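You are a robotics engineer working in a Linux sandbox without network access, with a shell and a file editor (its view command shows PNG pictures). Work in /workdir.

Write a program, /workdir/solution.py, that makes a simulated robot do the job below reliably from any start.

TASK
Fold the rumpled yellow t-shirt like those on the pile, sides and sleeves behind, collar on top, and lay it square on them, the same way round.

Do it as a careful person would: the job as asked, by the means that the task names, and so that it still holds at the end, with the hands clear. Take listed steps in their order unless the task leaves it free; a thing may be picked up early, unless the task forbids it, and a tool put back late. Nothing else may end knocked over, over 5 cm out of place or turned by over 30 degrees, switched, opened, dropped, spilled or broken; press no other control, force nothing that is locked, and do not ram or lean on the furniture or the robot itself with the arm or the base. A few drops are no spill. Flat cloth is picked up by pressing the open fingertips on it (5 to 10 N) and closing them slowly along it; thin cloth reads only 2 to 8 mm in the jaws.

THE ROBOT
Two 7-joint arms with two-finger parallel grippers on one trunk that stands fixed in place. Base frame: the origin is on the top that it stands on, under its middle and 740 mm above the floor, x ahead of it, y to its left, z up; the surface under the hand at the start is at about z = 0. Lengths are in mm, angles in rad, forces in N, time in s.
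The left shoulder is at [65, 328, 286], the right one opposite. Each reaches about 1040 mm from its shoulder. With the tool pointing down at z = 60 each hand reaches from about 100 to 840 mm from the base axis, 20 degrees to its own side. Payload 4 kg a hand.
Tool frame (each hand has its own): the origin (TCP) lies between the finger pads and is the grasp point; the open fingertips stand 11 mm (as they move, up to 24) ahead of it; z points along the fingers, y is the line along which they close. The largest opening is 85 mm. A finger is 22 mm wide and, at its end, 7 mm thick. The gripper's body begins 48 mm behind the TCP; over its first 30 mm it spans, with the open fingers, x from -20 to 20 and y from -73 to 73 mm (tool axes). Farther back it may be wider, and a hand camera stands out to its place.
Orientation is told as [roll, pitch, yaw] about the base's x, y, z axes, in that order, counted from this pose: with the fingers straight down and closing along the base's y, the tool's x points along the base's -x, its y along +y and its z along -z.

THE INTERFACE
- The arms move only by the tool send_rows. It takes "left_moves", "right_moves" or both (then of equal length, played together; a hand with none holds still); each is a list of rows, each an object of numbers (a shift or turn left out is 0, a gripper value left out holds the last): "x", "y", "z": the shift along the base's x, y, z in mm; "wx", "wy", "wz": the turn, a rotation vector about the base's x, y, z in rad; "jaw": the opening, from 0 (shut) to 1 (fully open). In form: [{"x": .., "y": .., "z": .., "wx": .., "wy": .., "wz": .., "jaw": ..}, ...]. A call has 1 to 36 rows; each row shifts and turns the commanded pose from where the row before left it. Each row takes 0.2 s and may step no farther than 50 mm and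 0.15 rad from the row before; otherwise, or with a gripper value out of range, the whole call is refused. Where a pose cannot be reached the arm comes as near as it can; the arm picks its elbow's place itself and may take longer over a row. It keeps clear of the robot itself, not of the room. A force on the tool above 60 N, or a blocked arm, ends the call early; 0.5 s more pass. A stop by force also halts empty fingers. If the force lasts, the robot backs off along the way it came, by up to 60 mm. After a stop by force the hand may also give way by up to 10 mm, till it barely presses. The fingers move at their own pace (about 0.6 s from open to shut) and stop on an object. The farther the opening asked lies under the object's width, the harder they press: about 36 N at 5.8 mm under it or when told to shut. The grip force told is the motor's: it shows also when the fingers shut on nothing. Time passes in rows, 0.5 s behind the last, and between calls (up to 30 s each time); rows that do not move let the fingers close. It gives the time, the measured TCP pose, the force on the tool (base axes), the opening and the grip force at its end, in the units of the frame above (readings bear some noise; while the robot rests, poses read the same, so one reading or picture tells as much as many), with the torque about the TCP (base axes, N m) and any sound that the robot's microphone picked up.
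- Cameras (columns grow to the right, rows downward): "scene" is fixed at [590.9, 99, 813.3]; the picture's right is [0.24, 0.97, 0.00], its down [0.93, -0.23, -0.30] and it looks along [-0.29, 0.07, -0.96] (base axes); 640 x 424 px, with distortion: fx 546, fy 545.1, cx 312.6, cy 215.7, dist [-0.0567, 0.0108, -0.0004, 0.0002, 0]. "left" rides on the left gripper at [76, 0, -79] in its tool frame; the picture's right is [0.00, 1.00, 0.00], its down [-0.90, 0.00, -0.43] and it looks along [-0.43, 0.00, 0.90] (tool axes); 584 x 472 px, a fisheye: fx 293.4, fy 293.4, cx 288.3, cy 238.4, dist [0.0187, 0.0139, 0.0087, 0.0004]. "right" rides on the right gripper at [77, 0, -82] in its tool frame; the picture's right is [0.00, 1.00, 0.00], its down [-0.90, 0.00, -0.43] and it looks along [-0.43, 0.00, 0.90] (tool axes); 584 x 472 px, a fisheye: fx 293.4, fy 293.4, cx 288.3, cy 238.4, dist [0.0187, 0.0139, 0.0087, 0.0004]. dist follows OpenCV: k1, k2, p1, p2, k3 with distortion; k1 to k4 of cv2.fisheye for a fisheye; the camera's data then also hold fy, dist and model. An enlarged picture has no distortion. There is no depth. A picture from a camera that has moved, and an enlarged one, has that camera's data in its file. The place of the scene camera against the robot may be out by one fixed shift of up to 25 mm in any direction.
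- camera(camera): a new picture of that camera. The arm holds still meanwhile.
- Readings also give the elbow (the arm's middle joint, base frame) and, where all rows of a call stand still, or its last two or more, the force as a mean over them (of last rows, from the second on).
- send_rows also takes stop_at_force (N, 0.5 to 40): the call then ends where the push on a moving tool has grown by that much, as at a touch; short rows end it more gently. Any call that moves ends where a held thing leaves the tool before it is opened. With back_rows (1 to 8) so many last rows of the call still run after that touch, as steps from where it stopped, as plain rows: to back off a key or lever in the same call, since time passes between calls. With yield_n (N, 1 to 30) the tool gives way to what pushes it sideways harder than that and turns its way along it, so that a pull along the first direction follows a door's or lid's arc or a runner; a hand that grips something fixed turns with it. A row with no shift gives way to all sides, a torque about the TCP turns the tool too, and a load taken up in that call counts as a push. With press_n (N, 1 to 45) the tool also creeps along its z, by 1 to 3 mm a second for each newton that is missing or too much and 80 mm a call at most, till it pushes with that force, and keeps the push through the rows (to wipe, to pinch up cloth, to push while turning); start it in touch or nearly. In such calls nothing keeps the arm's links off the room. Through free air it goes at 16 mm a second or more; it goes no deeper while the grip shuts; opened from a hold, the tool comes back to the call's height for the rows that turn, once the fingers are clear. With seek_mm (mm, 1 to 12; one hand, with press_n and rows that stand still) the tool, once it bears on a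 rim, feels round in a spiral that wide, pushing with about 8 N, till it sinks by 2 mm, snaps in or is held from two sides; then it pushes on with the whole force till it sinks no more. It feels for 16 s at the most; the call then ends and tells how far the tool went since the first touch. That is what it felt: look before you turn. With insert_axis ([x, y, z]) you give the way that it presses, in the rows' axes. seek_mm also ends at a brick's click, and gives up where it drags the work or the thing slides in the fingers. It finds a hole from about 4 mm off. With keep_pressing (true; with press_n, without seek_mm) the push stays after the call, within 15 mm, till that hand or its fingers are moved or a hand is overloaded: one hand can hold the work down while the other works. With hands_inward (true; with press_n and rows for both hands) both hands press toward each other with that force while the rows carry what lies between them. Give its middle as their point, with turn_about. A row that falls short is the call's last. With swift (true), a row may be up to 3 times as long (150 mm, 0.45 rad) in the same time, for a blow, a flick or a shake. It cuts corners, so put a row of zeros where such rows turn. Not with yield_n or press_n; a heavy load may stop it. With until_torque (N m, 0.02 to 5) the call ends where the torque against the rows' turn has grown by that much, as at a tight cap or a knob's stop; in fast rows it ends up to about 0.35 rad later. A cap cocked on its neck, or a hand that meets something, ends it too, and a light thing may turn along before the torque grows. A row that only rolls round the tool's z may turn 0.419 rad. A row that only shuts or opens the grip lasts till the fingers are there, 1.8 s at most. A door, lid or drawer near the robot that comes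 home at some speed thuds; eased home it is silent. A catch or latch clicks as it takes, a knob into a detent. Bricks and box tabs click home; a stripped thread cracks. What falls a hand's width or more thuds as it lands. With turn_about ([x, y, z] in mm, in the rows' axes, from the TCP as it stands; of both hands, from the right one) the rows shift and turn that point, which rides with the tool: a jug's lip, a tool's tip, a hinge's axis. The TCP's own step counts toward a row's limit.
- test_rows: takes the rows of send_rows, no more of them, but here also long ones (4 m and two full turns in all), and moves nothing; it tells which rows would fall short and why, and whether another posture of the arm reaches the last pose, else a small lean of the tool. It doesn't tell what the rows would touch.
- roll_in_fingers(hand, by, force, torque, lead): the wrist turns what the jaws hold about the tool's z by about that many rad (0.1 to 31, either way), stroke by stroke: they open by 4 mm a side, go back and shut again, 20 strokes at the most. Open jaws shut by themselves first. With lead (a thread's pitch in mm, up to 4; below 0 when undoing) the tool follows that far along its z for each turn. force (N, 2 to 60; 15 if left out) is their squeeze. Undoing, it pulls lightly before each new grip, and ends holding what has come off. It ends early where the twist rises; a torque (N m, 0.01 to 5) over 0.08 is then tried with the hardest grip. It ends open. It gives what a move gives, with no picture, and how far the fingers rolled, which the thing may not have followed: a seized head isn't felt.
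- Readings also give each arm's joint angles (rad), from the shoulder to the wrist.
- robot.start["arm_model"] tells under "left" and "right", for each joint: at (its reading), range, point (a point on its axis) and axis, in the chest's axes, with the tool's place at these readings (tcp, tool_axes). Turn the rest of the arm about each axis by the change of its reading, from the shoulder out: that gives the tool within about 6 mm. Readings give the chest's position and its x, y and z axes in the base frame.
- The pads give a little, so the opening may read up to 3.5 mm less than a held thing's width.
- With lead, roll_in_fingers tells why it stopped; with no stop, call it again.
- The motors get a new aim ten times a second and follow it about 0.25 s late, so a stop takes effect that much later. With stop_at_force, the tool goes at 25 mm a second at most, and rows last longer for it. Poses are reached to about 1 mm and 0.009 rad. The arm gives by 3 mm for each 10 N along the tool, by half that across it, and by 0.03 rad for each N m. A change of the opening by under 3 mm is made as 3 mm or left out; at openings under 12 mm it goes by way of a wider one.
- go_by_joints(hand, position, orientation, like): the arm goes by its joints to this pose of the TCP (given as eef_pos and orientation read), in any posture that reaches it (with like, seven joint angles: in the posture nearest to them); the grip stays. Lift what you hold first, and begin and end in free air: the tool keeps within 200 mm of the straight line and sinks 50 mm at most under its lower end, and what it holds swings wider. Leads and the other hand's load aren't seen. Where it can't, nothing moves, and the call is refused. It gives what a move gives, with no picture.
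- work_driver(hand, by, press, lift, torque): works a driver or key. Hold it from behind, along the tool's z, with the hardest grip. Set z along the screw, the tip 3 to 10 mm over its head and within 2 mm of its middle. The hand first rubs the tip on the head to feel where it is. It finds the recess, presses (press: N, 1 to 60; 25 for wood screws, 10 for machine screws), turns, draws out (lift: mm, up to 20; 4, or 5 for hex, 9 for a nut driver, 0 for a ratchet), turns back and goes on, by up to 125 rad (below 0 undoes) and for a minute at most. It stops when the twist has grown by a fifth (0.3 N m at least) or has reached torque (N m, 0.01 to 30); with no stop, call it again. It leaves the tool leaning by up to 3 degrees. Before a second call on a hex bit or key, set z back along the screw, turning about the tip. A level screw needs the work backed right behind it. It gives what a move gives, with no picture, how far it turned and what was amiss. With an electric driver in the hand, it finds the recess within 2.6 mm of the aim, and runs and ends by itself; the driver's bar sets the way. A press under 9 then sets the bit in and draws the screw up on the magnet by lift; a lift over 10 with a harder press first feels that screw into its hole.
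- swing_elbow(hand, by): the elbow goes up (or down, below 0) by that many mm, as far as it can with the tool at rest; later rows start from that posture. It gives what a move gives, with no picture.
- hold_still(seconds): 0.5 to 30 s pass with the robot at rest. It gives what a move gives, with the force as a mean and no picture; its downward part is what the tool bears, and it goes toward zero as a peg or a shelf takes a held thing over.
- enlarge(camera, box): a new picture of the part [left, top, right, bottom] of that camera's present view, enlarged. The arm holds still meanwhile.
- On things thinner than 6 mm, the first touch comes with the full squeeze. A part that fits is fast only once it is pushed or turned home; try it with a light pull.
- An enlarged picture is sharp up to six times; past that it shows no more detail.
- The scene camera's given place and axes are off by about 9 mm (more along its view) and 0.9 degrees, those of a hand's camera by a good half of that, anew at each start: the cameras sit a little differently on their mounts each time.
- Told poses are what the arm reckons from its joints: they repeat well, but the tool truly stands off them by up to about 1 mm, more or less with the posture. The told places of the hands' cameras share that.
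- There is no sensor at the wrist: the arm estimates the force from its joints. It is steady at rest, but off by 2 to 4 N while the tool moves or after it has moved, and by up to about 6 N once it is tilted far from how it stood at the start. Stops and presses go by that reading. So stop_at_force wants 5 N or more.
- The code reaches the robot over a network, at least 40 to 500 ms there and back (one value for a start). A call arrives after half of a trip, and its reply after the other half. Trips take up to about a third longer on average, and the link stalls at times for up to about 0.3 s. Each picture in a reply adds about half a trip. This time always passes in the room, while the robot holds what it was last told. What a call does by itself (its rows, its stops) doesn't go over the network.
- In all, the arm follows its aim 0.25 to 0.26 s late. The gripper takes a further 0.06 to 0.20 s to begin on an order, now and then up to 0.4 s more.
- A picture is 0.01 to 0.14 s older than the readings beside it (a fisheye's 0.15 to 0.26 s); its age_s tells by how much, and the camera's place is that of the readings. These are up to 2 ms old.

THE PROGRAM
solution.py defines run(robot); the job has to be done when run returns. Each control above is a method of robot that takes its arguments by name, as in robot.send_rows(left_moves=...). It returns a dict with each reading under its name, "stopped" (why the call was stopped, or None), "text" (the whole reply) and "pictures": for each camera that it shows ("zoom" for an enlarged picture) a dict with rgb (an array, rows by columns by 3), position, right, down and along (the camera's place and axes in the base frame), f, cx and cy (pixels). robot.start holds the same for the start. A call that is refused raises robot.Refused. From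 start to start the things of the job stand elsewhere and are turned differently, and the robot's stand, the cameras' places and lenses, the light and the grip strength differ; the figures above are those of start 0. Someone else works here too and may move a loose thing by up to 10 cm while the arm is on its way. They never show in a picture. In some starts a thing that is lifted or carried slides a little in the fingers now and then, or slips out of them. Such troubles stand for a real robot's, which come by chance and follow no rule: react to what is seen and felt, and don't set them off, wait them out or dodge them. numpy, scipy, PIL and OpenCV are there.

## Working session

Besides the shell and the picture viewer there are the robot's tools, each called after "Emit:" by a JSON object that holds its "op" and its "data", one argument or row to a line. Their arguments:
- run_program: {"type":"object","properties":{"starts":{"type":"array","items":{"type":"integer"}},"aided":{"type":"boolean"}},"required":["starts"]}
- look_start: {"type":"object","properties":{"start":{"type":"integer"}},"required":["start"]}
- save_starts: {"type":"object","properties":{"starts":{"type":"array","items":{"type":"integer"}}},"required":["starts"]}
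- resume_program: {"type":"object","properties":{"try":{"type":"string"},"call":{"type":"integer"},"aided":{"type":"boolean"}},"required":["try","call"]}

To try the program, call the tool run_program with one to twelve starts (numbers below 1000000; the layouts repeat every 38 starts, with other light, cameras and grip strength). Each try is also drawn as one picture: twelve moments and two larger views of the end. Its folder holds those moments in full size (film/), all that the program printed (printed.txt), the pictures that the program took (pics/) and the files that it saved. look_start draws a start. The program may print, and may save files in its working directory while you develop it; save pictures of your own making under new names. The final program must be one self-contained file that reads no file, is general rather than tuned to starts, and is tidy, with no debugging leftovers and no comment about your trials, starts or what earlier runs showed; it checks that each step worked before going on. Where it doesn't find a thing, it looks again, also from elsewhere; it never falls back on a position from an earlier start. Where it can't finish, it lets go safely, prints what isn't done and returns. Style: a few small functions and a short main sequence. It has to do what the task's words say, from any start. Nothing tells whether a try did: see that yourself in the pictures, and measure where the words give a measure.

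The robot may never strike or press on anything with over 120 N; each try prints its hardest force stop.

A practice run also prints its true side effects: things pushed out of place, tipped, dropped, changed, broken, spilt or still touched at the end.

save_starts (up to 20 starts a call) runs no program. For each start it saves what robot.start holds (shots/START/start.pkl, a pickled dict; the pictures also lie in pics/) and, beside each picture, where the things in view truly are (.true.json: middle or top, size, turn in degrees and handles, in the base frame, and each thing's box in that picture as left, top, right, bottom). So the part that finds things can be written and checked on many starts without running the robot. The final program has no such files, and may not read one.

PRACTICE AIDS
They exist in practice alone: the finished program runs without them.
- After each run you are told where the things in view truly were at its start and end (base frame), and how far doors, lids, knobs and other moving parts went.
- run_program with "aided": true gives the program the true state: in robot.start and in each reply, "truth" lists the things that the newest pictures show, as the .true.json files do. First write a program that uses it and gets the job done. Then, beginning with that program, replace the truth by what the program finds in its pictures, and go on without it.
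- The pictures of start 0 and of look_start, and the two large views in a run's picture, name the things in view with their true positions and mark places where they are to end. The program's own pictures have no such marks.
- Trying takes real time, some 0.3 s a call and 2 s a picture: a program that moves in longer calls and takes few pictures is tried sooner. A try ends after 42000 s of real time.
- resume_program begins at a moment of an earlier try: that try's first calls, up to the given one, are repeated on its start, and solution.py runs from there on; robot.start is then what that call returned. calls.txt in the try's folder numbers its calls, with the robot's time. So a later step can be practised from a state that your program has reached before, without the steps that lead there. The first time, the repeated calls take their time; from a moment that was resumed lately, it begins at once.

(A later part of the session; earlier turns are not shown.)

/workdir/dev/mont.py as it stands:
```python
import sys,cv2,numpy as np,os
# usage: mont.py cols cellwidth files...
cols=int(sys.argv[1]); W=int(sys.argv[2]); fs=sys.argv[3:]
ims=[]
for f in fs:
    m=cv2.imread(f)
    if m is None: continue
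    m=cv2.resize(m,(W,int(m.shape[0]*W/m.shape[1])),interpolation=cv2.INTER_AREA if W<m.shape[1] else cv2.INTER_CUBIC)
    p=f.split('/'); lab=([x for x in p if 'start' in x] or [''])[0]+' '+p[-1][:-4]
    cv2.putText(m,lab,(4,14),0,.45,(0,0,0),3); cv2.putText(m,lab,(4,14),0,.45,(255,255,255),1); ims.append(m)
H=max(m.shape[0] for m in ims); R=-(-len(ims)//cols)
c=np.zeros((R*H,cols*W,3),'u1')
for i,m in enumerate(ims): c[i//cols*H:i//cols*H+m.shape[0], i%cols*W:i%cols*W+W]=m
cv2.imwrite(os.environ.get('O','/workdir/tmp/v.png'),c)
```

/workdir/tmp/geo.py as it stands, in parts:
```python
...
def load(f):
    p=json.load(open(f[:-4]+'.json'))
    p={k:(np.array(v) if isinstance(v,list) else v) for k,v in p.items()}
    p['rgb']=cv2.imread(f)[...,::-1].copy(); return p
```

```bash
cd /workdir/dev; cat e5.py; cat ../tmp/plan.py; ls ../runs | head -60
```

```text
JAW = 0.55
def grip_yaw(arms, hand, xy, out):
    free = arms.free_yaw(hand, xy)
    return free + (heading(out) - free) % np.pi - np.pi / 2


def pinch(arms, grips, z=0, jaw=JAW):
    arms.move({h: pose(xy, z + 130, yaw, jaw) for h, (xy, yaw) in grips.items()})
    arms.move({h: pose(xy, z + 29, yaw, jaw) for h, (xy, yaw) in grips.items()})
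    arms.move(*[{h: arms.changed(h, jaw=j * jaw) for h in grips} for j in (1, 1, 0.5, 0)], press_n=7)


def let_go(arms, hands, jaw=0.35):
    back = {h: arms.turn(h).apply([0, 0, 1]) for h in hands}
    arms.move({h: arms.changed(h, jaw=jaw) for h in hands}, {h: arms.changed(h, jaw=jaw, shift=40 * back[h]) for h in hands},
              {h: arms.changed(h, jaw=jaw, shift=40 * back[h] + [0, 0, 90]) for h in hands})


def shirt(arms, spot, name):
    pics = look(arms, spot)
    mask = patch(pics, YELLOW, 4)
    show(name, pics[0], mask); truth(name, {'truth': arms.seen.get('truth', [])[:1]})
    return mask, pics


def lay(arms, end, run, half, hang, yaws, lean):
    side = left_of(run) * np.sign(left_of(run)[1])
    def both(back, z, tilt=0):
        return {h: pose(end - run * back + s * side * half, z, yaws[h], 0, -run * tilt) for h, s in zip(HANDS, (1, -1))}
    arms.move(both(hang + 50, hang + 45), both(hang - 10, hang - 15), both(30, 45, lean), both(0, 32, lean))
    let_go(arms, HANDS)


def fold(arms, grips, ends, apex, land, leans, n=8):
    legs = []
    for t in np.linspace(0, np.pi, n + 1)[1:]:
        leg = {}
        for h, (xy, yaw) in grips.items():
            way = ends[h] - xy
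            leg[h] = pose(xy + way * (1 - np.cos(t)) / 2, 28 + (land - 28) * t / np.pi + apex * length(way) / 2 * np.sin(t), yaw, 0, leans[h] * t / np.pi)
        legs.append(leg)
    arms.move(*legs)
    let_go(arms, grips)


def snap(arms, name, hand='right'):
    im = arms.picture(hand)['rgb'][..., ::-1]
    _N[0] += 1; cv2.imwrite(f'd{_N[0]:02d}_{name}.png', im[:330, 110:470]); truth(name, {'truth': arms.seen.get('truth', [])[:1]})


def run(robot):
    var = variant(robot)
    mode, grab, depth, tilt = [('A', 'fold', 14, 0.6), ('A', 'fold', 24, 0.6), ('A', 'fold', 14, 0.1), ('A', 'fold', 24, 0.1), ('A', 'fold', 18, -0.45),
                               ('E', 'fold', 14, 0.6), ('E', 'fold', 24, 0.1), ('E', 'fold', 18, -0.45), ('E', 'neck', 18, 0.6), ('E', 'neck', 26, 0.6), ('A', 'neck', 24, 0.6)][var]
    log(var, mode, grab, depth, tilt)
    arms = Arms(robot)
    unwind(arms)
    mask, pics = shirt(arms, np.array([450., 0]), 'first')
    c = GRID[mask].mean(0)
    arms.move({h: rest_aim(arms, h) for h in HANDS})
    for h in HANDS: calibrate(arms, h, c)
    pc = GRID[patch(pics, PILE, 30)].mean(0)
    pile = Pile(look(arms, pc))
    mask, pics = shirt(arms, c, 'heap')
    tips, outs = farthest_corners(mask)
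    order = np.argsort(-tips[:, 1]); log('tips', tips, outs)
    grips = {h: (tips[i] - 14 * outs[i], grip_yaw(arms, h, tips[i], outs[i])) for h, i in zip(HANDS, order)}
    pinch(arms, grips)
    hem0 = np.array([min(640., pile.middle[0] + 150), -50]); up = np.array([-1., 0])
    P = lambda x, w, z: {h: pose([x, hem0[1] + s * w / 2], z, np.pi, 0) for h, s in zip(HANDS, (1, -1))}
    w = length(tips[0] - tips[1])
    arms.move({h: arms.changed(h, z=110) for h in HANDS}, P(500, w + 60, 400))
    arms.move(P(500, 620, 400), stop_at_force=6)
    w = length(arms.at('left')[:2] - arms.at('right')[:2]) - 25
    lay(arms, hem0 + up * 330, up, w / 2, 300, dict.fromkeys(HANDS, np.pi), 0)
    mask, pics = shirt(arms, hem0 + up * 170, 'lay1')
    f = Flat(mask); s, a = f.measured(); n, e = f.up, left_of(f.up); log('fill', f.fill)
    low = a < 100
    hem = f.rim[[np.argmax(np.where(low, k * s - a, -1e9)) for k in (1, -1)]]
    outs = [unit(e - n), unit(-e - n)]
    order = np.argsort(-hem[:, 1])
    grips = {h: (hem[i] - 14 * outs[i], grip_yaw(arms, h, hem[i], outs[i])) for h, i in zip(HANDS, order)}
    pinch(arms, grips)
    w = length(grips['left'][0] - grips['right'][0]) + 4
    yaws = {h: grips[h][1] + wrap(heading(up) - heading(n)) for h in HANDS}
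    arms.move({h: pose([480, hem0[1] + s * w / 2], 330, yaws[h], 0) for h, s in zip(HANDS, (1, -1))})
    lay(arms, hem0, -up, w / 2, 420, yaws, [0, 0.4][var % 2])
    for k in range(2):
        mask, pics = shirt(arms, hem0 + up * 200, f'flat{k}')
        if k == 0:
            f = Flat(mask); f.centre(); n, e = f.up, left_of(f.up)
            log('flat', area(mask), f.fill, f.edges(100), f.measured()[1].max(), np.degrees(heading(n)))
        s, a = f.see(mask); sg = (-1, 1)[k]; out = e * sg; s = s * sg; rim = f.rim
        i = np.argmax(s + 0.3 * a - 1e3 * (a < 200))
        normal = bends(rim)[1][i]
        side = abs(f.edges(45)[k])
        pts = [rim[i] - 12 * unit(normal + out), f.point(sg * (side - 8), 30)]
        order = np.argsort([p[0] for p in pts])[::(1 if out[1] > 0 else -1)]
        grips = {h: (pts[i], grip_yaw(arms, h, pts[i], out)) for h, i in zip(HANDS, order)}
        line = 98
        ends = {h: xy - out * (2 * ((xy - f.origin) @ out - line)) for h, (xy, _) in grips.items()}
        leans = {h: -out * 0.35 if i == 0 else 0 * out for h, i in zip(HANDS, order)}
        log('side', k, [g[0].round() for g in grips.values()], [v.round() for v in ends.values()])
        pinch(arms, grips)
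        fold(arms, grips, ends, 0.75, 34, leans, 6)
    mask, pics = shirt(arms, hem0 + up * 200, 'strip')
    s, a = f.see(mask)
    log('strip', [f.edges(v).round().tolist() for v in (20, 100, 200, 300, 360)])
    top = a[(abs(s) < 15)].max(); bot = a[abs(s) < 50].min()
    log('top', top, a.max(), 'bot', bot)
    if mode == 'A':
        lo, hi = f.edges(bot + 25)
        pts = [f.point(v, a[(abs(s - v) < 8) & (a < 100)].min() + 13) for v in (lo + 22, hi - 22)]
        goal = [top - 22] * 2
    else:
        lo, hi = f.edges(top - 60)
        pts = [f.point(v, a[(abs(s - v) < 8)].max() - 13) for v in (lo + 22, hi - 22)]
        goal = [bot + top - (p - f.origin) @ n for p in pts]
    order = np.argsort([-p[1] for p in pts])
    grips = {h: (pts[i], heading(np.array([0, -sg])) % (2 * np.pi) + wrap(heading(n) - np.pi)) for h, i, sg in zip(HANDS, order, (1, -1))}
    ends = {h: pts[i] + n * (goal[i] - (pts[i] - f.origin) @ n) for h, i in zip(HANDS, order)}
    pinch(arms, grips)
    fold(arms, grips, ends, 0.75, 42, {h: unit(grips[h][0] - ends[h]) * 0.3 for h in HANDS}, 10)
    mask, pics = shirt(arms, hem0 + up * (300 if mode == 'A' else 110), 'pack')
    s, a = f.see(mask)
    log('pack', s.min(), s.max(), a.min(), a.max())
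    mid = (s.min() + s.max()) / 2
    out = n * (1 if (mode == 'A') == (grab == 'neck') else -1)
    d = (f.rim - f.origin) @ out
    xy = f.origin + e * mid + out * (d[abs(s - mid) < 12].max() - depth); hang = (xy - f.origin) @ out - d.min(); over = d.max() - (xy - f.origin) @ out
    arms.move({h: rest_aim(arms, h) for h in HANDS})
    run_ = pile.up * (1 if grab == 'neck' else -1)
    end = pile.middle + run_ * (pile.long / 2 - over)
    spin = wrap(heading(run_) - heading(out) + np.pi * (mode == 'A'))
    f0, f1 = arms.free_yaw('left', xy), arms.free_yaw('left', end)
    yaw, yaw2 = min(((y, y + spin + 2 * np.pi * j) for y in heading(out) + np.pi / 2 + np.pi * np.arange(-4, 5) for j in (-1, 0, 1)),
                    key=lambda p: max(abs(p[0] - f0), abs(p[1] - f1)))
    pinch(arms, {'left': (xy, yaw)}, z=4, jaw=0.75)
    H = pile.top + hang + 60
    eye = pose([280, -330], 200, np.pi + 0.9, 1, [0.55, 0.95])
    arms.move({'left': pose(xy - out * 60, 130, yaw, 0)}, {'left': pose(xy - out * 130, H, yaw, 0), 'right': eye})
    snap(arms, 'lifted')
    far = end - run_ * (hang - 10)
    arms.move({'left': pose(far, H, yaw2, 0)})
    snap(arms, 'over')
    lean = -run_ * tilt
    arms.move({'left': pose(far + run_ * 15, H - 40, yaw2, 0, lean * 0.3)}, {'left': pose(far + run_ * hang * 0.55, pile.top + hang * 0.66, yaw2, 0, lean * 0.7)})
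    snap(arms, 'half')
    arms.move({'left': pose(end - run_ * 30, pile.top + 80, yaw2, 0, lean)}, {'left': pose(end, pile.top + 38, yaw2, 0, lean)})
    snap(arms, 'down')
    let_go(arms, ['left'], 0.5)
    snap(arms, 'left')
    pics = look(arms, pile.middle)
    mask = patch(pics, YELLOW, pile.top + 15)
    show('end', pics[0], mask, z=pile.top + 15); truth('end', arms.seen)
    cv2.imwrite('z_end.png', robot.enlarge(camera='left', box=[180, 60, 400, 250])['pictures']['zoom']['rgb'][..., ::-1])
    rim = outline(mask); s, a = (rim - pile.middle) @ left_of(pile.up), (rim - pile.middle) @ pile.up
    log('end', s.min(), s.max(), a.min(), a.max())
import pickle,numpy as np,cv2,time,sys
src=''.join(open('/workdir/dev/'+f).read() for f in ('p1_vision.py','p2_motion.py','p3_look.py','p4_plan.py'))
def log(*a): pass
exec(src)
class R: start=pickle.load(open('/workdir/shots/1/start.pkl','rb'))
arms=Arms(R)
L=pickle.load(open('/workdir/tmp/layouts.pkl','rb'))
lay={}
for s,d in L.items():
    yaw=91 if s in (1,4,7,8,9,11,16,17,23,26,29,30,31,32,34,35,36) else 136 if s in (0,6,15,19,28,33) else 1 if s in (13,24) else 46
    c={3:(800,200),10:(830,280),12:(820,275),22:(750,420),13:(870,-200),24:(960,-190)}.get(s,d['pile'])
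    lay.setdefault((int(round(c[0],-1)),int(round(c[1],-1)),yaw),s)
def world(x,y,yaw):
    p=Pile.__new__(Pile); p.middle=np.array([x,y],float); p.up=toward(np.radians(yaw+89)); p.width,p.long,p.top=185,222,42
    d=GRID-p.middle; far=-d@p.up; lf=d@left_of(-p.up)
    return np.minimum.reduce([208-far,far+692,163-lf,lf+1037]),p
if __name__=='__main__':
  ims=[]
  for key,s in sorted(lay.items(),key=lambda k:(k[0][2],k[0][0])):
    room,p=world(*key); t=time.time(); b=Bench(arms,room,p); t=time.time()-t
    parts=np.round(b.folding_cost(b.site,True),1)
    res=[]
    for i in (0,1):
        def cost(pl): return ways(arms,b.open_track(np.array([430,0,[np.pi,0][i]]),410,pl))[i][1]+b.regrip_cost(pl)
        pl=b.best_place(b.hem_room,cost); res.append((float(b.hem_room(pl)+cost(pl)),pl))
    c,pl=min(res,key=lambda r:r[0])
    print(s,key,'site',(b.site*[1,1,57.3]).round(),'room',b.flat_room(b.site).round(1),parts,'| open',(pl*[1,1,57.3]).round(),round(c,1),b.hem_room(pl).round(1),b.regrip_cost(pl).round(1),'t',round(t,1))
    im=np.where(room[...,None]>0,[150,190,220],[90,90,90]).astype('u1'); im[p.distance(GRID)<0]=[80,200,80]
    px=lambda P:((P-ORIGIN)/CELL)[...,::-1].astype('i4')
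    for q in arms.posts: cv2.circle(im,tuple(px(q).tolist()),25,(255,255,255),-1)
    h=np.array([[0,158],[262,158],[270,210],[385,160],[428,60],[412,0]]); sh=np.vstack([h,(h*[1,-1])[::-1]])
    cv2.fillPoly(im,[px(turned(sh,b.site[2])+b.site[:2])],(40,220,240))
    cv2.polylines(im,[px(turned(np.array([[270,158],[0,158],[0,-158],[270,-158.]]),pl[2])+pl[:2])],False,(200,0,0),3)
    im=cv2.resize(im[80:680,100:750][::-1,::-1],(260,240),interpolation=cv2.INTER_AREA); cv2.putText(im,str(s),(5,20),0,.7,(0,0,255),2); ims.append(im)
  ims+=[ims[0]*0]*(-len(ims)%7)
  cv2.imwrite('/workdir/tmp/v.png',np.vstack([np.hstack(ims[i:i+7]) for i in range(0,len(ims),7)]))
003_start1
004_start1
004_start17
004_start7
004_start9
005_start1
005_start17
005_start30
005_start35
005_start36
005_start4
005_start7
005_start9
006_start1
006_start17
006_start30
006_start35
006_start36
006_start4
006_start7
006_start9
007_start1
007_start17
007_start29
007_start30
007_start31
007_start34
007_start35
007_start36
007_start4
007_start7
007_start9
008_start1
008_start17
008_start30
008_start35
008_start36
008_start4
008_start7
008_start9
```

View /workdir/start0/pics/000_scene.png

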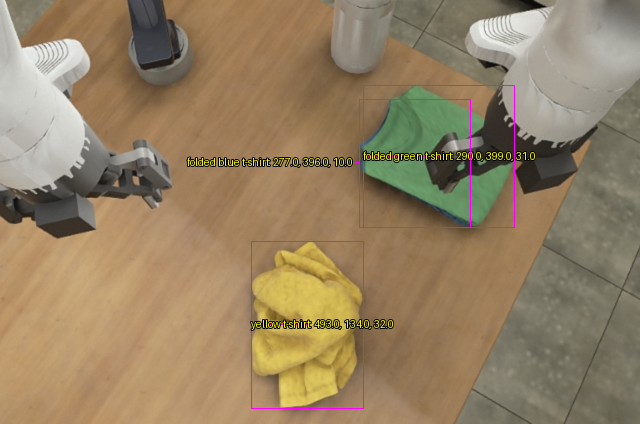

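View /workdir/tmp/v.png

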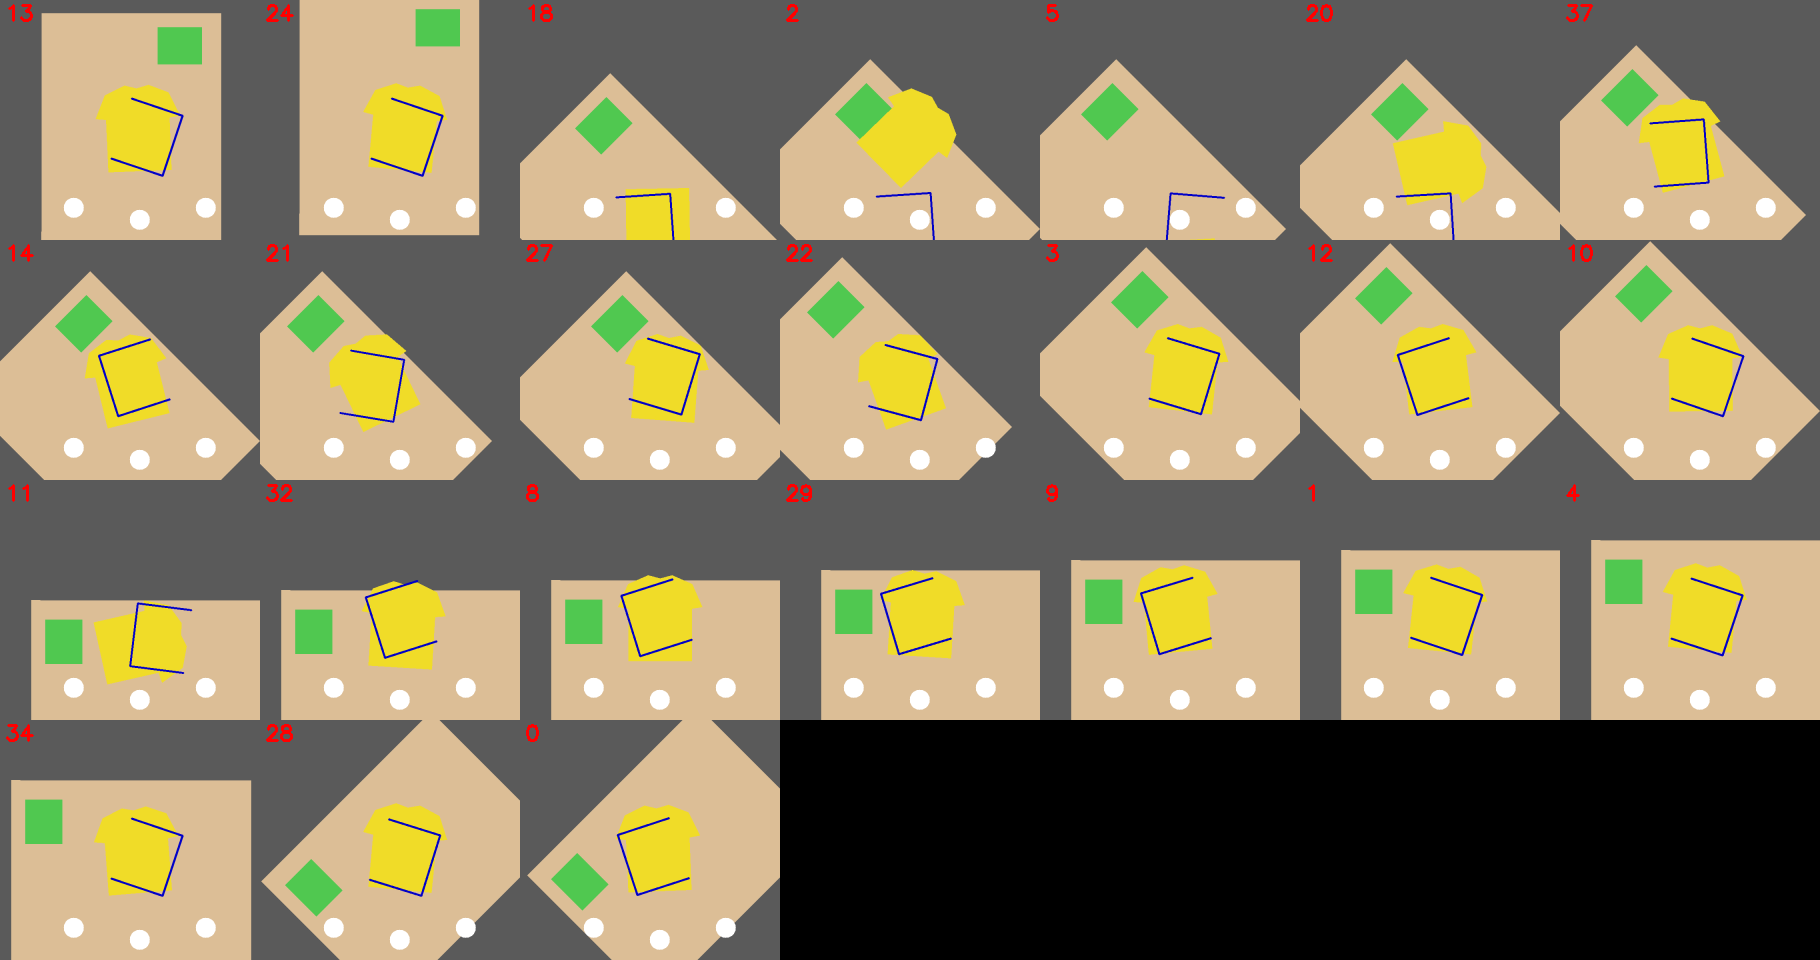

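```bash
cd /workdir/runs; ls 007_start7; python3 ../dev/mont.py 6 300 007_start7/d*.png 007_start7/z_end.png; cat 007_start7/log.txt | cut -c1-260 | head -90
```

```text
calls.txt
d01_first.png
d02_heap.png
d03_lay1.png
d04_flat0.png
d05_flat1.png
d06_strip.png
d07_pack.png
d08_lifted.png
d09_over.png
d10_half.png
d11_down.png
d12_left.png
d13_end.png
film
film.png
log.txt
pics
printed.txt
solution.py
z_end.png
1 A fold 24 0.6
  look[5] t=18.5 r=16 l:[425, 124, 469] F[1, 2, 0] w85.1 r:[425, -124, 470] F[-1, -2, 0] w85.1
   TRUE first name=yellow t-shirt centre=[540.0, -66.0, 32.0] corners=[[612.0, -171.0, 8.0], [646.0, -88.0, 2.0], [449.0, 15.0, 3.0], [430.0, -39.0, 4.0]] top_z=111.0 own_corners=[[463.0, -88.0, 1.0], [533.0, -64.0, 1.0], [609.0, -152.0, 1.0], [470.0, -3.0, 1.
  run[5] t=21.3 r=21 l:[390, 330, 401] F[0, 0, -1] w85.1 r:[389, -331, 400] F[-1, 0, 0] w85.1
  calibrate[16] t=25.5 r=25 l:[465, 90, 420] F[0, 1, -1] w85.1 r:[390, -330, 400] F[-1, 0, 0] w85.1
  calibrate[21] t=30.9 r=31 l:[369, -26, 420] F[0, 1, 0] w85.1 r:[390, -330, 400] F[-1, 0, 0] w85.1
  calibrate[8] t=34.7 r=36 l:[391, 329, 400] F[-1, 0, 1] w85.1 r:[390, -330, 400] F[-1, 0, 0] w85.1
calib left [-0.19, 2.41] [np.float64(25892.0), np.float64(29728.0)]
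  calibrate[7] t=37.1 r=38 l:[391, 329, 400] F[-1, 0, 0] w85.1 r:[432, -41, 419] F[-1, -4, -2] w85.1
  calibrate[21] t=43.4 r=46 l:[391, 329, 400] F[-1, 0, 0] w85.1 r:[504, -175, 420] F[-1, -2, -1] w85.1
  calibrate[14] t=47.4 r=51 l:[391, 329, 400] F[-1, 0, 1] w85.1 r:[389, -330, 400] F[0, -2, -2] w85.1
calib right [-0.11, -1.26] [np.float64(31380.0), np.float64(31032.0)]
  look[10] t=51.2 r=55 l:[502, 428, 467] F[-1, 0, 0] w85.1 r:[465, 131, 458] F[-1, -2, -2] w85.1
pile [536.38, 327.97] 181.26 215.23 28.0 -177.61
  look[8] t=56.3 r=63 l:[490, 71, 467] F[-1, -1, 0] w85.1 r:[503, -190, 466] F[-1, -2, -2] w85.1
   TRUE heap name=yellow t-shirt centre=[540.0, -66.0, 32.0] corners=[[612.0, -171.0, 8.0], [646.0, -88.0, 2.0], [449.0, 15.0, 3.0], [430.0, -39.0, 4.0]] top_z=111.0 own_corners=[[463.0, -88.0, 1.0], [533.0, -64.0, 1.0], [609.0, -152.0, 1.0], [470.0, -3.0, 1.0
tips [[610.9, -165.58], [448.5, 12.74]] [[0.2, -0.98], [-0.72, 0.69]]
  pinch[8] t=60.4 r=71 l:[458, 1, 129] F[1, 0, 0] w47.3 r:[607, -153, 132] F[0, 0, -1] w47.3
  pinch[3] t=62.0 r=94 l:[458, 3, 29] F[0, 2, 0] w47.3 r:[608, -152, 28] F[-1, -2, 0] w47.3
  pinch[4] t=64.7 r=207 l:[462, 0, 28] F[1, -1, 8] w2.9 r:[609, -150, 28] F[-2, -1, 8] w2.4
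  run[9] t=68.1 r=322 l:[496, 104, 394] F[1, 1, 0] w2.4 r:[499, -203, 392] F[-1, -2, 0] w2.4
  run[4] t=71.4 r=418 l:[498, 155, 396] F[0, -1, 0] w2.4 r:[499, -255, 395] F[-1, -1, -1] w2.4 stopped in row 2 (left hand): the force on the tool changed by as much as was asked; the commanded pose now lies on the row's line, as far along as the tool got
  lay[15] t=75.3 r=549 l:[310, 143, 33] F[2, -1, 2] w2.4 r:[310, -242, 32] F[1, -1, 0] w2.4
  let_go[4] t=77.5 r=608 l:[310, 143, 162] F[-1, 1, -2] w29.7 r:[310, -242, 162] F[-2, -1, -1] w29.7
  look[8] t=80.6 r=613 l:[439, 81, 468] F[-1, -1, 1] w84.7 r:[444, -172, 470] F[-1, -2, -3] w84.7
   TRUE lay1 name=yellow t-shirt centre=[388.0, -22.0, 7.0] corners=[[310.0, -258.0, 19.0], [579.0, -162.0, 5.0], [549.0, 151.0, 7.0], [262.0, 155.0, 9.0]] top_z=36.0 own_corners=[[549.0, 151.0, 7.0], [579.0, -162.0, 5.0], [321.0, -243.0, 10.0], [334.0, 182.0,
fill 0.97
  pinch[8] t=84.3 r=620 l:[533, 140, 130] F[0, -1, 2] w46.9 r:[560, -146, 129] F[-1, -2, -1] w46.9
  pinch[3] t=85.6 r=626 l:[533, 141, 29] F[1, 1, 0] w46.9 r:[561, -146, 30] F[0, -2, 0] w46.9
  pinch[4] t=92.8 r=806 l:[534, 138, 26] F[-2, -2, 7] w4.0 r:[561, -143, 26] F[-1, 0, 7] w4.8
  run[7] t=95.0 r=856 l:[478, 99, 327] F[-1, -2, -1] w4.0 r:[479, -198, 326] F[-1, 0, -2] w4.8
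  lay[22] t=100.5 r=1001 l:[641, 97, 31] F[-2, -2, 0] w4.0 r:[640, -196, 31] F[0, 1, 1] w4.8
  let_go[4] t=103.0 r=1036 l:[654, 97, 158] F[1, 0, 0] w29.9 r:[656, -196, 158] F[0, -1, 0] w29.7
  look[9] t=106.4 r=1039 l:[418, 77, 470] F[0, 0, -1] w85.1 r:[423, -168, 470] F[-2, 0, -3] w84.7
   TRUE flat0 name=yellow t-shirt centre=[438.0, -53.0, 5.0] corners=[[299.0, -234.0, 6.0], [648.0, -193.0, 13.0], [655.0, 104.0, 2.0], [296.0, 128.0, 7.0]] top_z=31.0 own_corners=[[655.0, 104.0, 2.0], [638.0, -193.0, 1.0], [350.0, -223.0, 7.0], [346.0, 110.0,
flat 135676.0 0.97 [-156.21, 154.86] 431.47 -179.6
side 0 [array([302., 118.]), array([629., 102.])] [array([303., -23.]), array([630.,  -2.])]
  pinch[11] t=111.2 r=1047 l:[302, 118, 131] F[0, -1, 1] w47.3 r:[629, 102, 130] F[0, -3, -2] w46.9
  pinch[3] t=113.3 r=1071 l:[301, 117, 29] F[-1, 0, 2] w47.3 r:[629, 102, 29] F[-1, -3, -2] w46.9
  pinch[4] t=122.0 r=1279 l:[302, 116, 26] F[-2, -1, 7] w4.4 r:[631, 102, 26] F[-1, -3, 7] w2.9
  fold[6] t=124.7 r=1353 l:[302, -21, 30] F[0, -1, 3] w4.4 r:[628, -2, 30] F[-1, -2, 3] w2.4
  let_go[4] t=127.8 r=1413 l:[302, -7, 158] F[0, -2, -2] w30.4 r:[628, -2, 157] F[0, -1, -1] w29.7
  look[9] t=130.7 r=1416 l:[417, 76, 470] F[0, 0, 1] w85.1 r:[422, -168, 469] F[-1, -3, -1] w85.1
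   TRUE flat1 name=yellow t-shirt centre=[442.0, -59.0, 6.0] corners=[[317.0, -231.0, 9.0], [669.0, -161.0, 10.0], [660.0, 65.0, 10.0], [250.0, 43.0, 6.0]] top_z=34.0 own_corners=[[657.0, 4.0, 12.0], [661.0, -167.0, 3.0], [361.0, -216.0, 8.0], [329.0, 3.0, 18.
side 1 [array([ 631., -166.]), array([ 324., -224.])] [array([ 630., -126.]), array([323., -72.])]
  pinch[10] t=134.5 r=1422 l:[631, -166, 131] F[0, 1, 0] w47.3 r:[324, -223, 130] F[-1, -1, 1] w47.3
  pinch[3] t=136.6 r=1445 l:[630, -166, 28] F[1, 0, 0] w47.3 r:[324, -224, 30] F[-2, -2, -1] w47.3
  pinch[4] t=143.5 r=1613 l:[632, -166, 26] F[0, 1, 7] w3.3 r:[325, -223, 26] F[-1, -2, 7] w5.5
  fold[6] t=146.3 r=1692 l:[628, -126, 29] F[0, -1, 3] w3.3 r:[322, -73, 31] F[0, -2, 1] w3.5
  let_go[4] t=148.8 r=1748 l:[628, -125, 158] F[0, -1, 1] w29.9 r:[323, -87, 158] F[0, -3, -1] w29.7
  look[9] t=151.5 r=1751 l:[416, 76, 470] F[0, -1, -1] w85.1 r:[422, -167, 470] F[-1, -2, 0] w85.1
   TRUE strip name=yellow t-shirt centre=[442.0, -54.0, 8.0] corners=[[234.0, -125.0, 2.0], [668.0, -136.0, 2.0], [662.0, 42.0, 11.0], [248.0, 17.0, 6.0]] top_z=37.0 own_corners=[[658.0, -18.0, 12.0], [661.0, -139.0, 16.0], [359.0, -85.0, 23.0], [329.0, -18.0,
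strip [[-89.0, 93.0], [-87.0, 85.0], [-81.0, 85.0], [-74.0, 86.0], [-72.0, 88.0]]
top 416.85 427.51 bot -4.22
  pinch[13] t=156.8 r=1758 l:[649, 19, 130] F[-1, -1, -1] w47.3 r:[645, -119, 130] F[0, -1, 0] w47.3
  pinch[3] t=158.5 r=1776 l:[648, 19, 29] F[1, -1, 1] w47.3 r:[646, -119, 29] F[-1, -2, 0] w47.3
  pinch[4] t=165.3 r=1962 l:[650, 17, 27] F[0, 0, 7] w5.3 r:[646, -118, 28] F[-3, -1, 7] w5.5
  fold[17] t=169.8 r=2083 l:[263, 19, 37] F[-2, 1, 1] w4.8 r:[265, -122, 37] F[0, -2, 0] w3.3
  let_go[4] t=171.5 r=2121 l:[252, 18, 164] F[-1, 2, -2] w29.9 r:[255, -120, 166] F[-1, -4, -2] w29.3
  look[14] t=175.4 r=2125 l:[326, 73, 470] F[0, 0, 0] w85.1 r:[332, -166, 469] F[-2, -1, -3] w85.1
   TRUE pack name=yellow t-shirt centre=[357.0, -52.0, 14.0] corners=[[239.0, -151.0, 13.0], [451.0, -131.0, 14.0], [446.0, 35.0, 11.0], [235.0, 36.0, 10.0]] top_z=45.0 own_corners=[[231.0, -25.0, 2.0], [235.0, -146.0, 4.0], [377.0, -82.0, 22.0], [347.0, -13.0
pack -90.75 99.69 212.16 427.72
  run[6] t=179.1 r=2131 l:[391, 328, 400] F[0, -2, 0] w85.1 r:[390, -330, 401] F[-2, -1, 0] w85.1
  pinch[11] t=182.8 r=2134 l:[423, -53, 135] F[1, 0, 0] w64.5 r:[390, -330, 401] F[-2, -1, 0] w85.1
  pinch[3] t=184.9 r=2162 l:[424, -54, 32] F[0, -1, 0] w64.5 r:[390, -330, 401] F[-2, -2, 0] w85.1
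  pinch[4] t=187.5 r=2250 l:[425, -55, 31] F[0, 1, 9] w8.8 r:[390, -330, 401] F[-2, -2, 0] w85.1
  run[13] t=191.0 r=2384 l:[293, -54, 275] F[2, 0, -3] w7.9 r:[280, -330, 200] F[0, -7, -2] w85.1
   TRUE lifted name=yellow t-shirt centre=[284.0, -51.0, 200.0] corners=[[257.0, -139.0, 86.0], [331.0, -120.0, 257.0], [330.0, 16.0, 268.0], [230.0, 23.0, 100.0]] top_z=286.0 own_corners=[[256.0, -24.0, 87.0], [272.0, -133.0, 75.0], [280.0, -82.0, 220.0], [27
  run[22] t=196.7 r=2591 l:[438, 325, 279] F[-1, -1, -1] w6.8 r:[280, -330, 200] F[-1, -7, -2] w85.1
   TRUE over name=yellow t-shirt centre=[443.0, 322.0, 200.0] corners=[[406.0, 246.0, 262.0], [496.0, 260.0, 106.0], [466.0, 400.0, 83.0], [398.0, 394.0, 270.0]] top_z=288.0 own_corners=[[463.0, 301.0, 85.0], [452.0, 393.0, 73.0], [447.0, 352.0, 222.0], [446.0
  run[5] t=199.1 r=2676 l:[544, 329, 153] F[0, -1, 0] w6.4 r:[280, -330, 200] F[-1, -7, -2] w85.1
   TRUE half name=yellow t-shirt centre=[511.0, 325.0, 96.0] corners=[[439.0, 258.0, 61.0], [560.0, 245.0, 122.0], [533.0, 425.0, 96.0], [409.0, 370.0, 49.0]] top_z=166.0 own_corners=[[471.0, 300.0, 43.0], [452.0, 391.0, 43.0], [534.0, 357.0, 99.0], [509.0, 28
  run[4] t=201.2 r=2757 l:[619, 331, 72] F[-5, 0, 11] w7.7 r:[280, -330, 200] F[-1, -7, -2] w85.1
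   TRUE down name=yellow t-shirt centre=[559.0, 326.0, 61.0] corners=[[496.0, 242.0, 57.0], [621.0, 251.0, 81.0], [605.0, 412.0, 61.0], [459.0, 396.0, 65.0]] top_z=99.0 own_corners=[[470.0, 301.0, 46.0], [463.0, 382.0, 60.0], [576.0, 360.0, 46.0], [546.0, 289.
  let_go[4] t=204.7 r=2878 l:[638, 332, 193] F[1, 0, 0] w42.9 r:[280, -330, 200] F[-1, -7, -2] w85.1
   TRUE left name=yellow t-shirt centre=[572.0, 327.0, 59.0] corners=[[472.0, 263.0, 64.0], [660.0, 244.0, 55.0], [652.0, 419.0, 69.0], [464.0, 402.0, 62.0]] top_z=88.0 own_corners=[[469.0, 296.0, 49.0], [466.0, 387.0, 56.0], [586.0, 361.0, 48.0], [554.0, 286.
  look[18] t=213.3 r=2897 l:[499, 429, 468] F[0, -1, -2] w84.7 r:[463, 134, 456] F[-2, -4, -2] w85.1
   TRUE end name=yellow t-shirt centre=[572.0, 327.0, 59.0] corners=[[472.0, 263.0, 64.0], [660.0, 244.0, 55.0], [652.0, 419.0, 69.0], [464.0, 402.0, 62.0]] top_z=88.0 own_corners=[[469.0, 296.0, 49.0], [466.0, 387.0, 56.0], [586.0, 361.0, 48.0], [554.0, 286.0
end -98.36 93.68 -125.75 90.06
```

View /workdir/tmp/v.png

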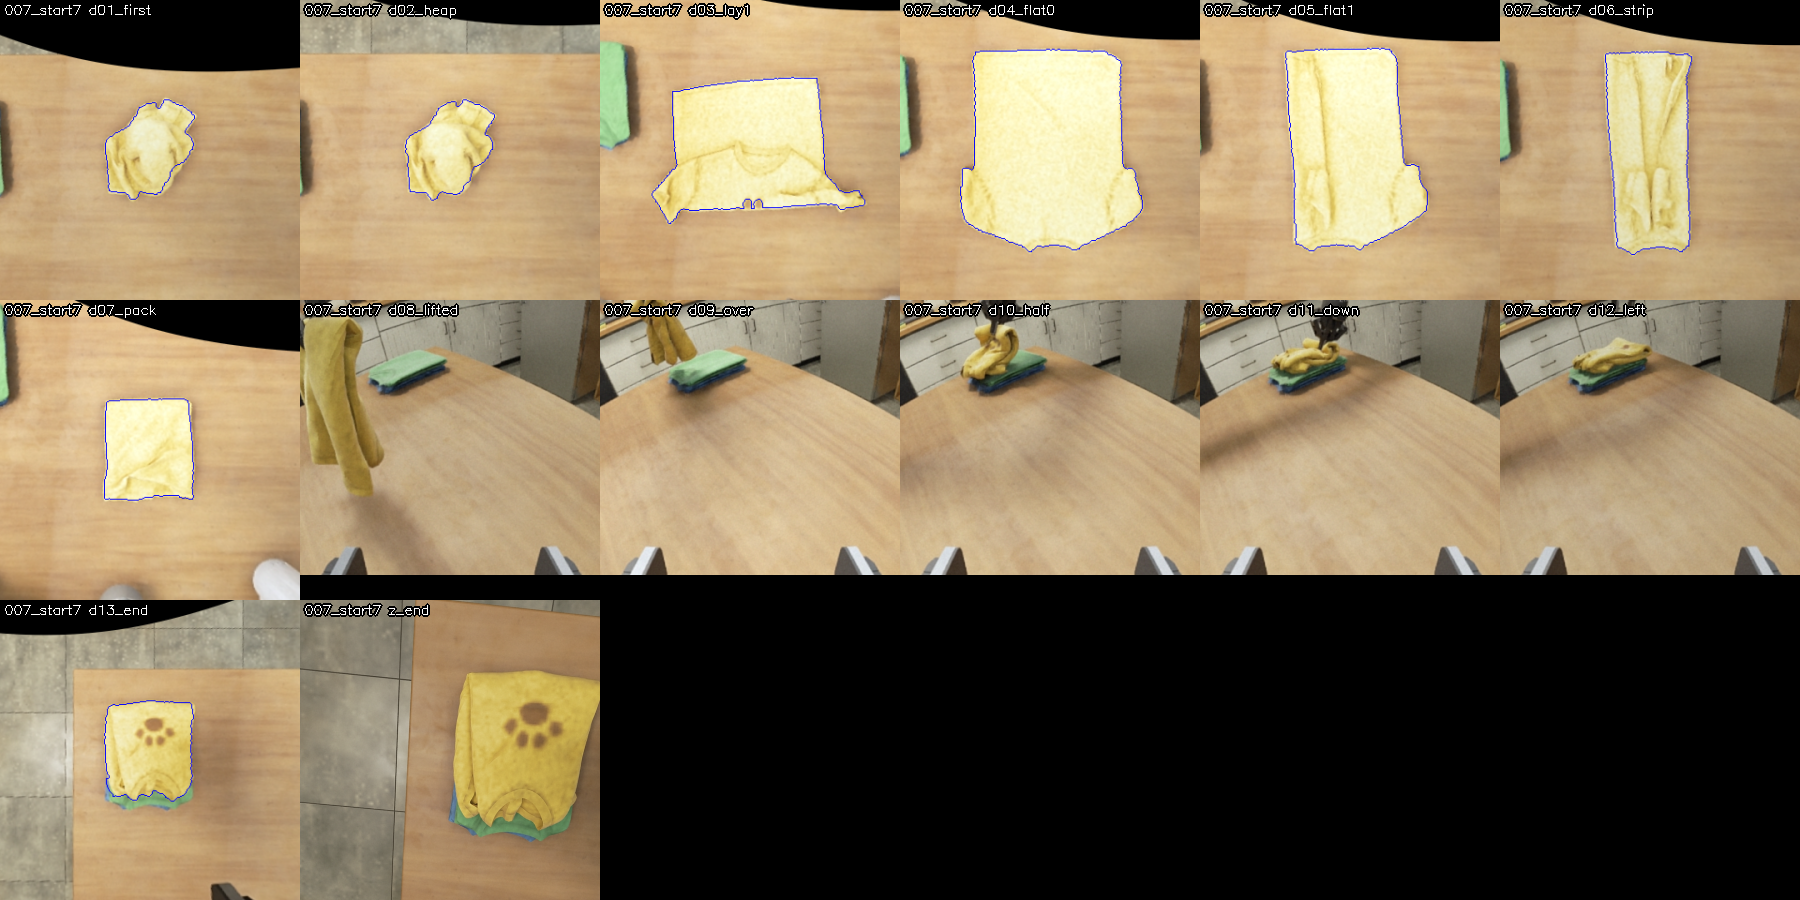

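```bash
cd /workdir/dev; ls old; grep -n -A16 "def farthest_corners" old/*.py | head -40; python3 - <<'E'
import pickle
L=pickle.load(open('/workdir/tmp/layouts.pkl','rb'))
for s in (18,2,5,20,37,11,32,0,28,3,10,12,22,13,24): print(s,L[s])
E
grep -h "TRUE end" ../runs/007_start7/log.txt
```

```text
p0_debug.py
p1_vision.py
p2_motion.py
p3_look.py
old/p3_look.py:84:def farthest_corners(mask):
old/p3_look.py-85-    rim = outline(mask)
old/p3_look.py-86-    tips = corners(rim)
old/p3_look.py-87-    gaps = length(rim[tips, None] - rim[None, tips])
old/p3_look.py-88-    pair = tips[list(np.unravel_index(np.argmax(gaps), gaps.shape))]
old/p3_look.py-89-    return rim[pair], bends(rim)[1][pair]
old/p3_look.py-90-
old/p3_look.py-91-
old/p3_look.py-92-class Flat:
old/p3_look.py-93-    """The shirt's outline, measured from its squarest wide end: along toward the collar, across to the left."""
old/p3_look.py-94-
old/p3_look.py-95-    def __init__(self, mask, least=270, depth=150):
old/p3_look.py-96-        self.mask, self.rim, self.fill = mask, outline(mask), 0
old/p3_look.py-97-        self.origin, self.up = self.rim.mean(0), toward(0.0)
old/p3_look.py-98-        for up in toward(np.radians(np.arange(0, 360, 1.5))):
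old/p3_look.py-99-            along, across = self.rim @ up, self.rim @ left_of(up)
old/p3_look.py-100-            end = across[along < along.min() + depth]
18 {'pile': array([469., 276.]), 'yaw': 91, 'heap': array([205.,  72.]), 'tips': array([[207., -55.],
       [175., 190.]])}
2 {'pile': array([540., 276.]), 'yaw': 46, 'heap': array([310.,  95.]), 'tips': array([[298., -32.],
       [292., 216.]])}
5 {'pile': array([540., 346.]), 'yaw': 46, 'heap': array([294.,  77.]), 'tips': array([[248., -42.],
       [311., 198.]])}
20 {'pile': array([540., 205.]), 'yaw': 46, 'heap': array([300., -59.]), 'tips': array([[ 268., -182.],
       [ 303.,   63.]])}
37 {'pile': array([611., 346.]), 'yaw': 46, 'heap': array([331., 132.]), 'tips': array([[241.,  42.],
       [394., 237.]])}
11 {'pile': array([287., 377.]), 'yaw': 91, 'heap': array([329.,  83.]), 'tips': array([[365., -39.],
       [268., 189.]])}
32 {'pile': array([337., 427.]), 'yaw': 91, 'heap': array([378., 104.]), 'tips': array([[427., -13.],
       [306., 203.]])}
0 {'pile': array([290., 399.]), 'yaw': 136, 'heap': array([493., 134.]), 'tips': array([[603.,  69.],
       [376., 170.]])}
28 {'pile': array([255., 434.]), 'yaw': -179, 'heap': array([451., 190.]), 'tips': array([[578., 192.],
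       [332., 160.]])}
3 {'pile': array([831.27774132, 181.26554801]), 'yaw': 46, 'heap': array([535., -74.]), 'tips': array([[ 463., -180.],
       [ 578.,   40.]])}
10 {'pile': array([918.27774132, 261.26554801]), 'yaw': 46, 'heap': array([622.,   6.]), 'tips': array([[ 550., -100.],
       [ 665.,  120.]])}
12 {'pile': array([864.27774132, 252.26554801]), 'yaw': 46, 'heap': array([568.,  -3.]), 'tips': array([[ 523., -122.],
       [ 583.,  118.]])}
22 {'pile': array([524., 456.]), 'yaw': 91, 'heap': array([495.,  66.]), 'tips': array([[492., -61.],
       [469., 185.]])}
13 {'pile': array([837.27774132,  68.26554801]), 'yaw': 46, 'heap': array([ 541., -187.]), 'tips': array([[ 444., -270.],
       [ 612.,  -88.]])}
24 {'pile': array([898.27774132,  93.26554801]), 'yaw': 46, 'heap': array([ 602., -162.]), 'tips': array([[ 509., -250.],
       [ 669.,  -60.]])}
   TRUE end name=yellow t-shirt centre=[572.0, 327.0, 59.0] corners=[[472.0, 263.0, 64.0], [660.0, 244.0, 55.0], [652.0, 419.0, 69.0], [464.0, 402.0, 62.0]] top_z=88.0 own_corners=[[469.0, 296.0, 49.0], [466.0, 387.0, 56.0], [586.0, 361.0, 48.0], [554.0, 286.0, 62.0]] lies_open=0.24 neck=[471.0, 328.0, 53.0]
```

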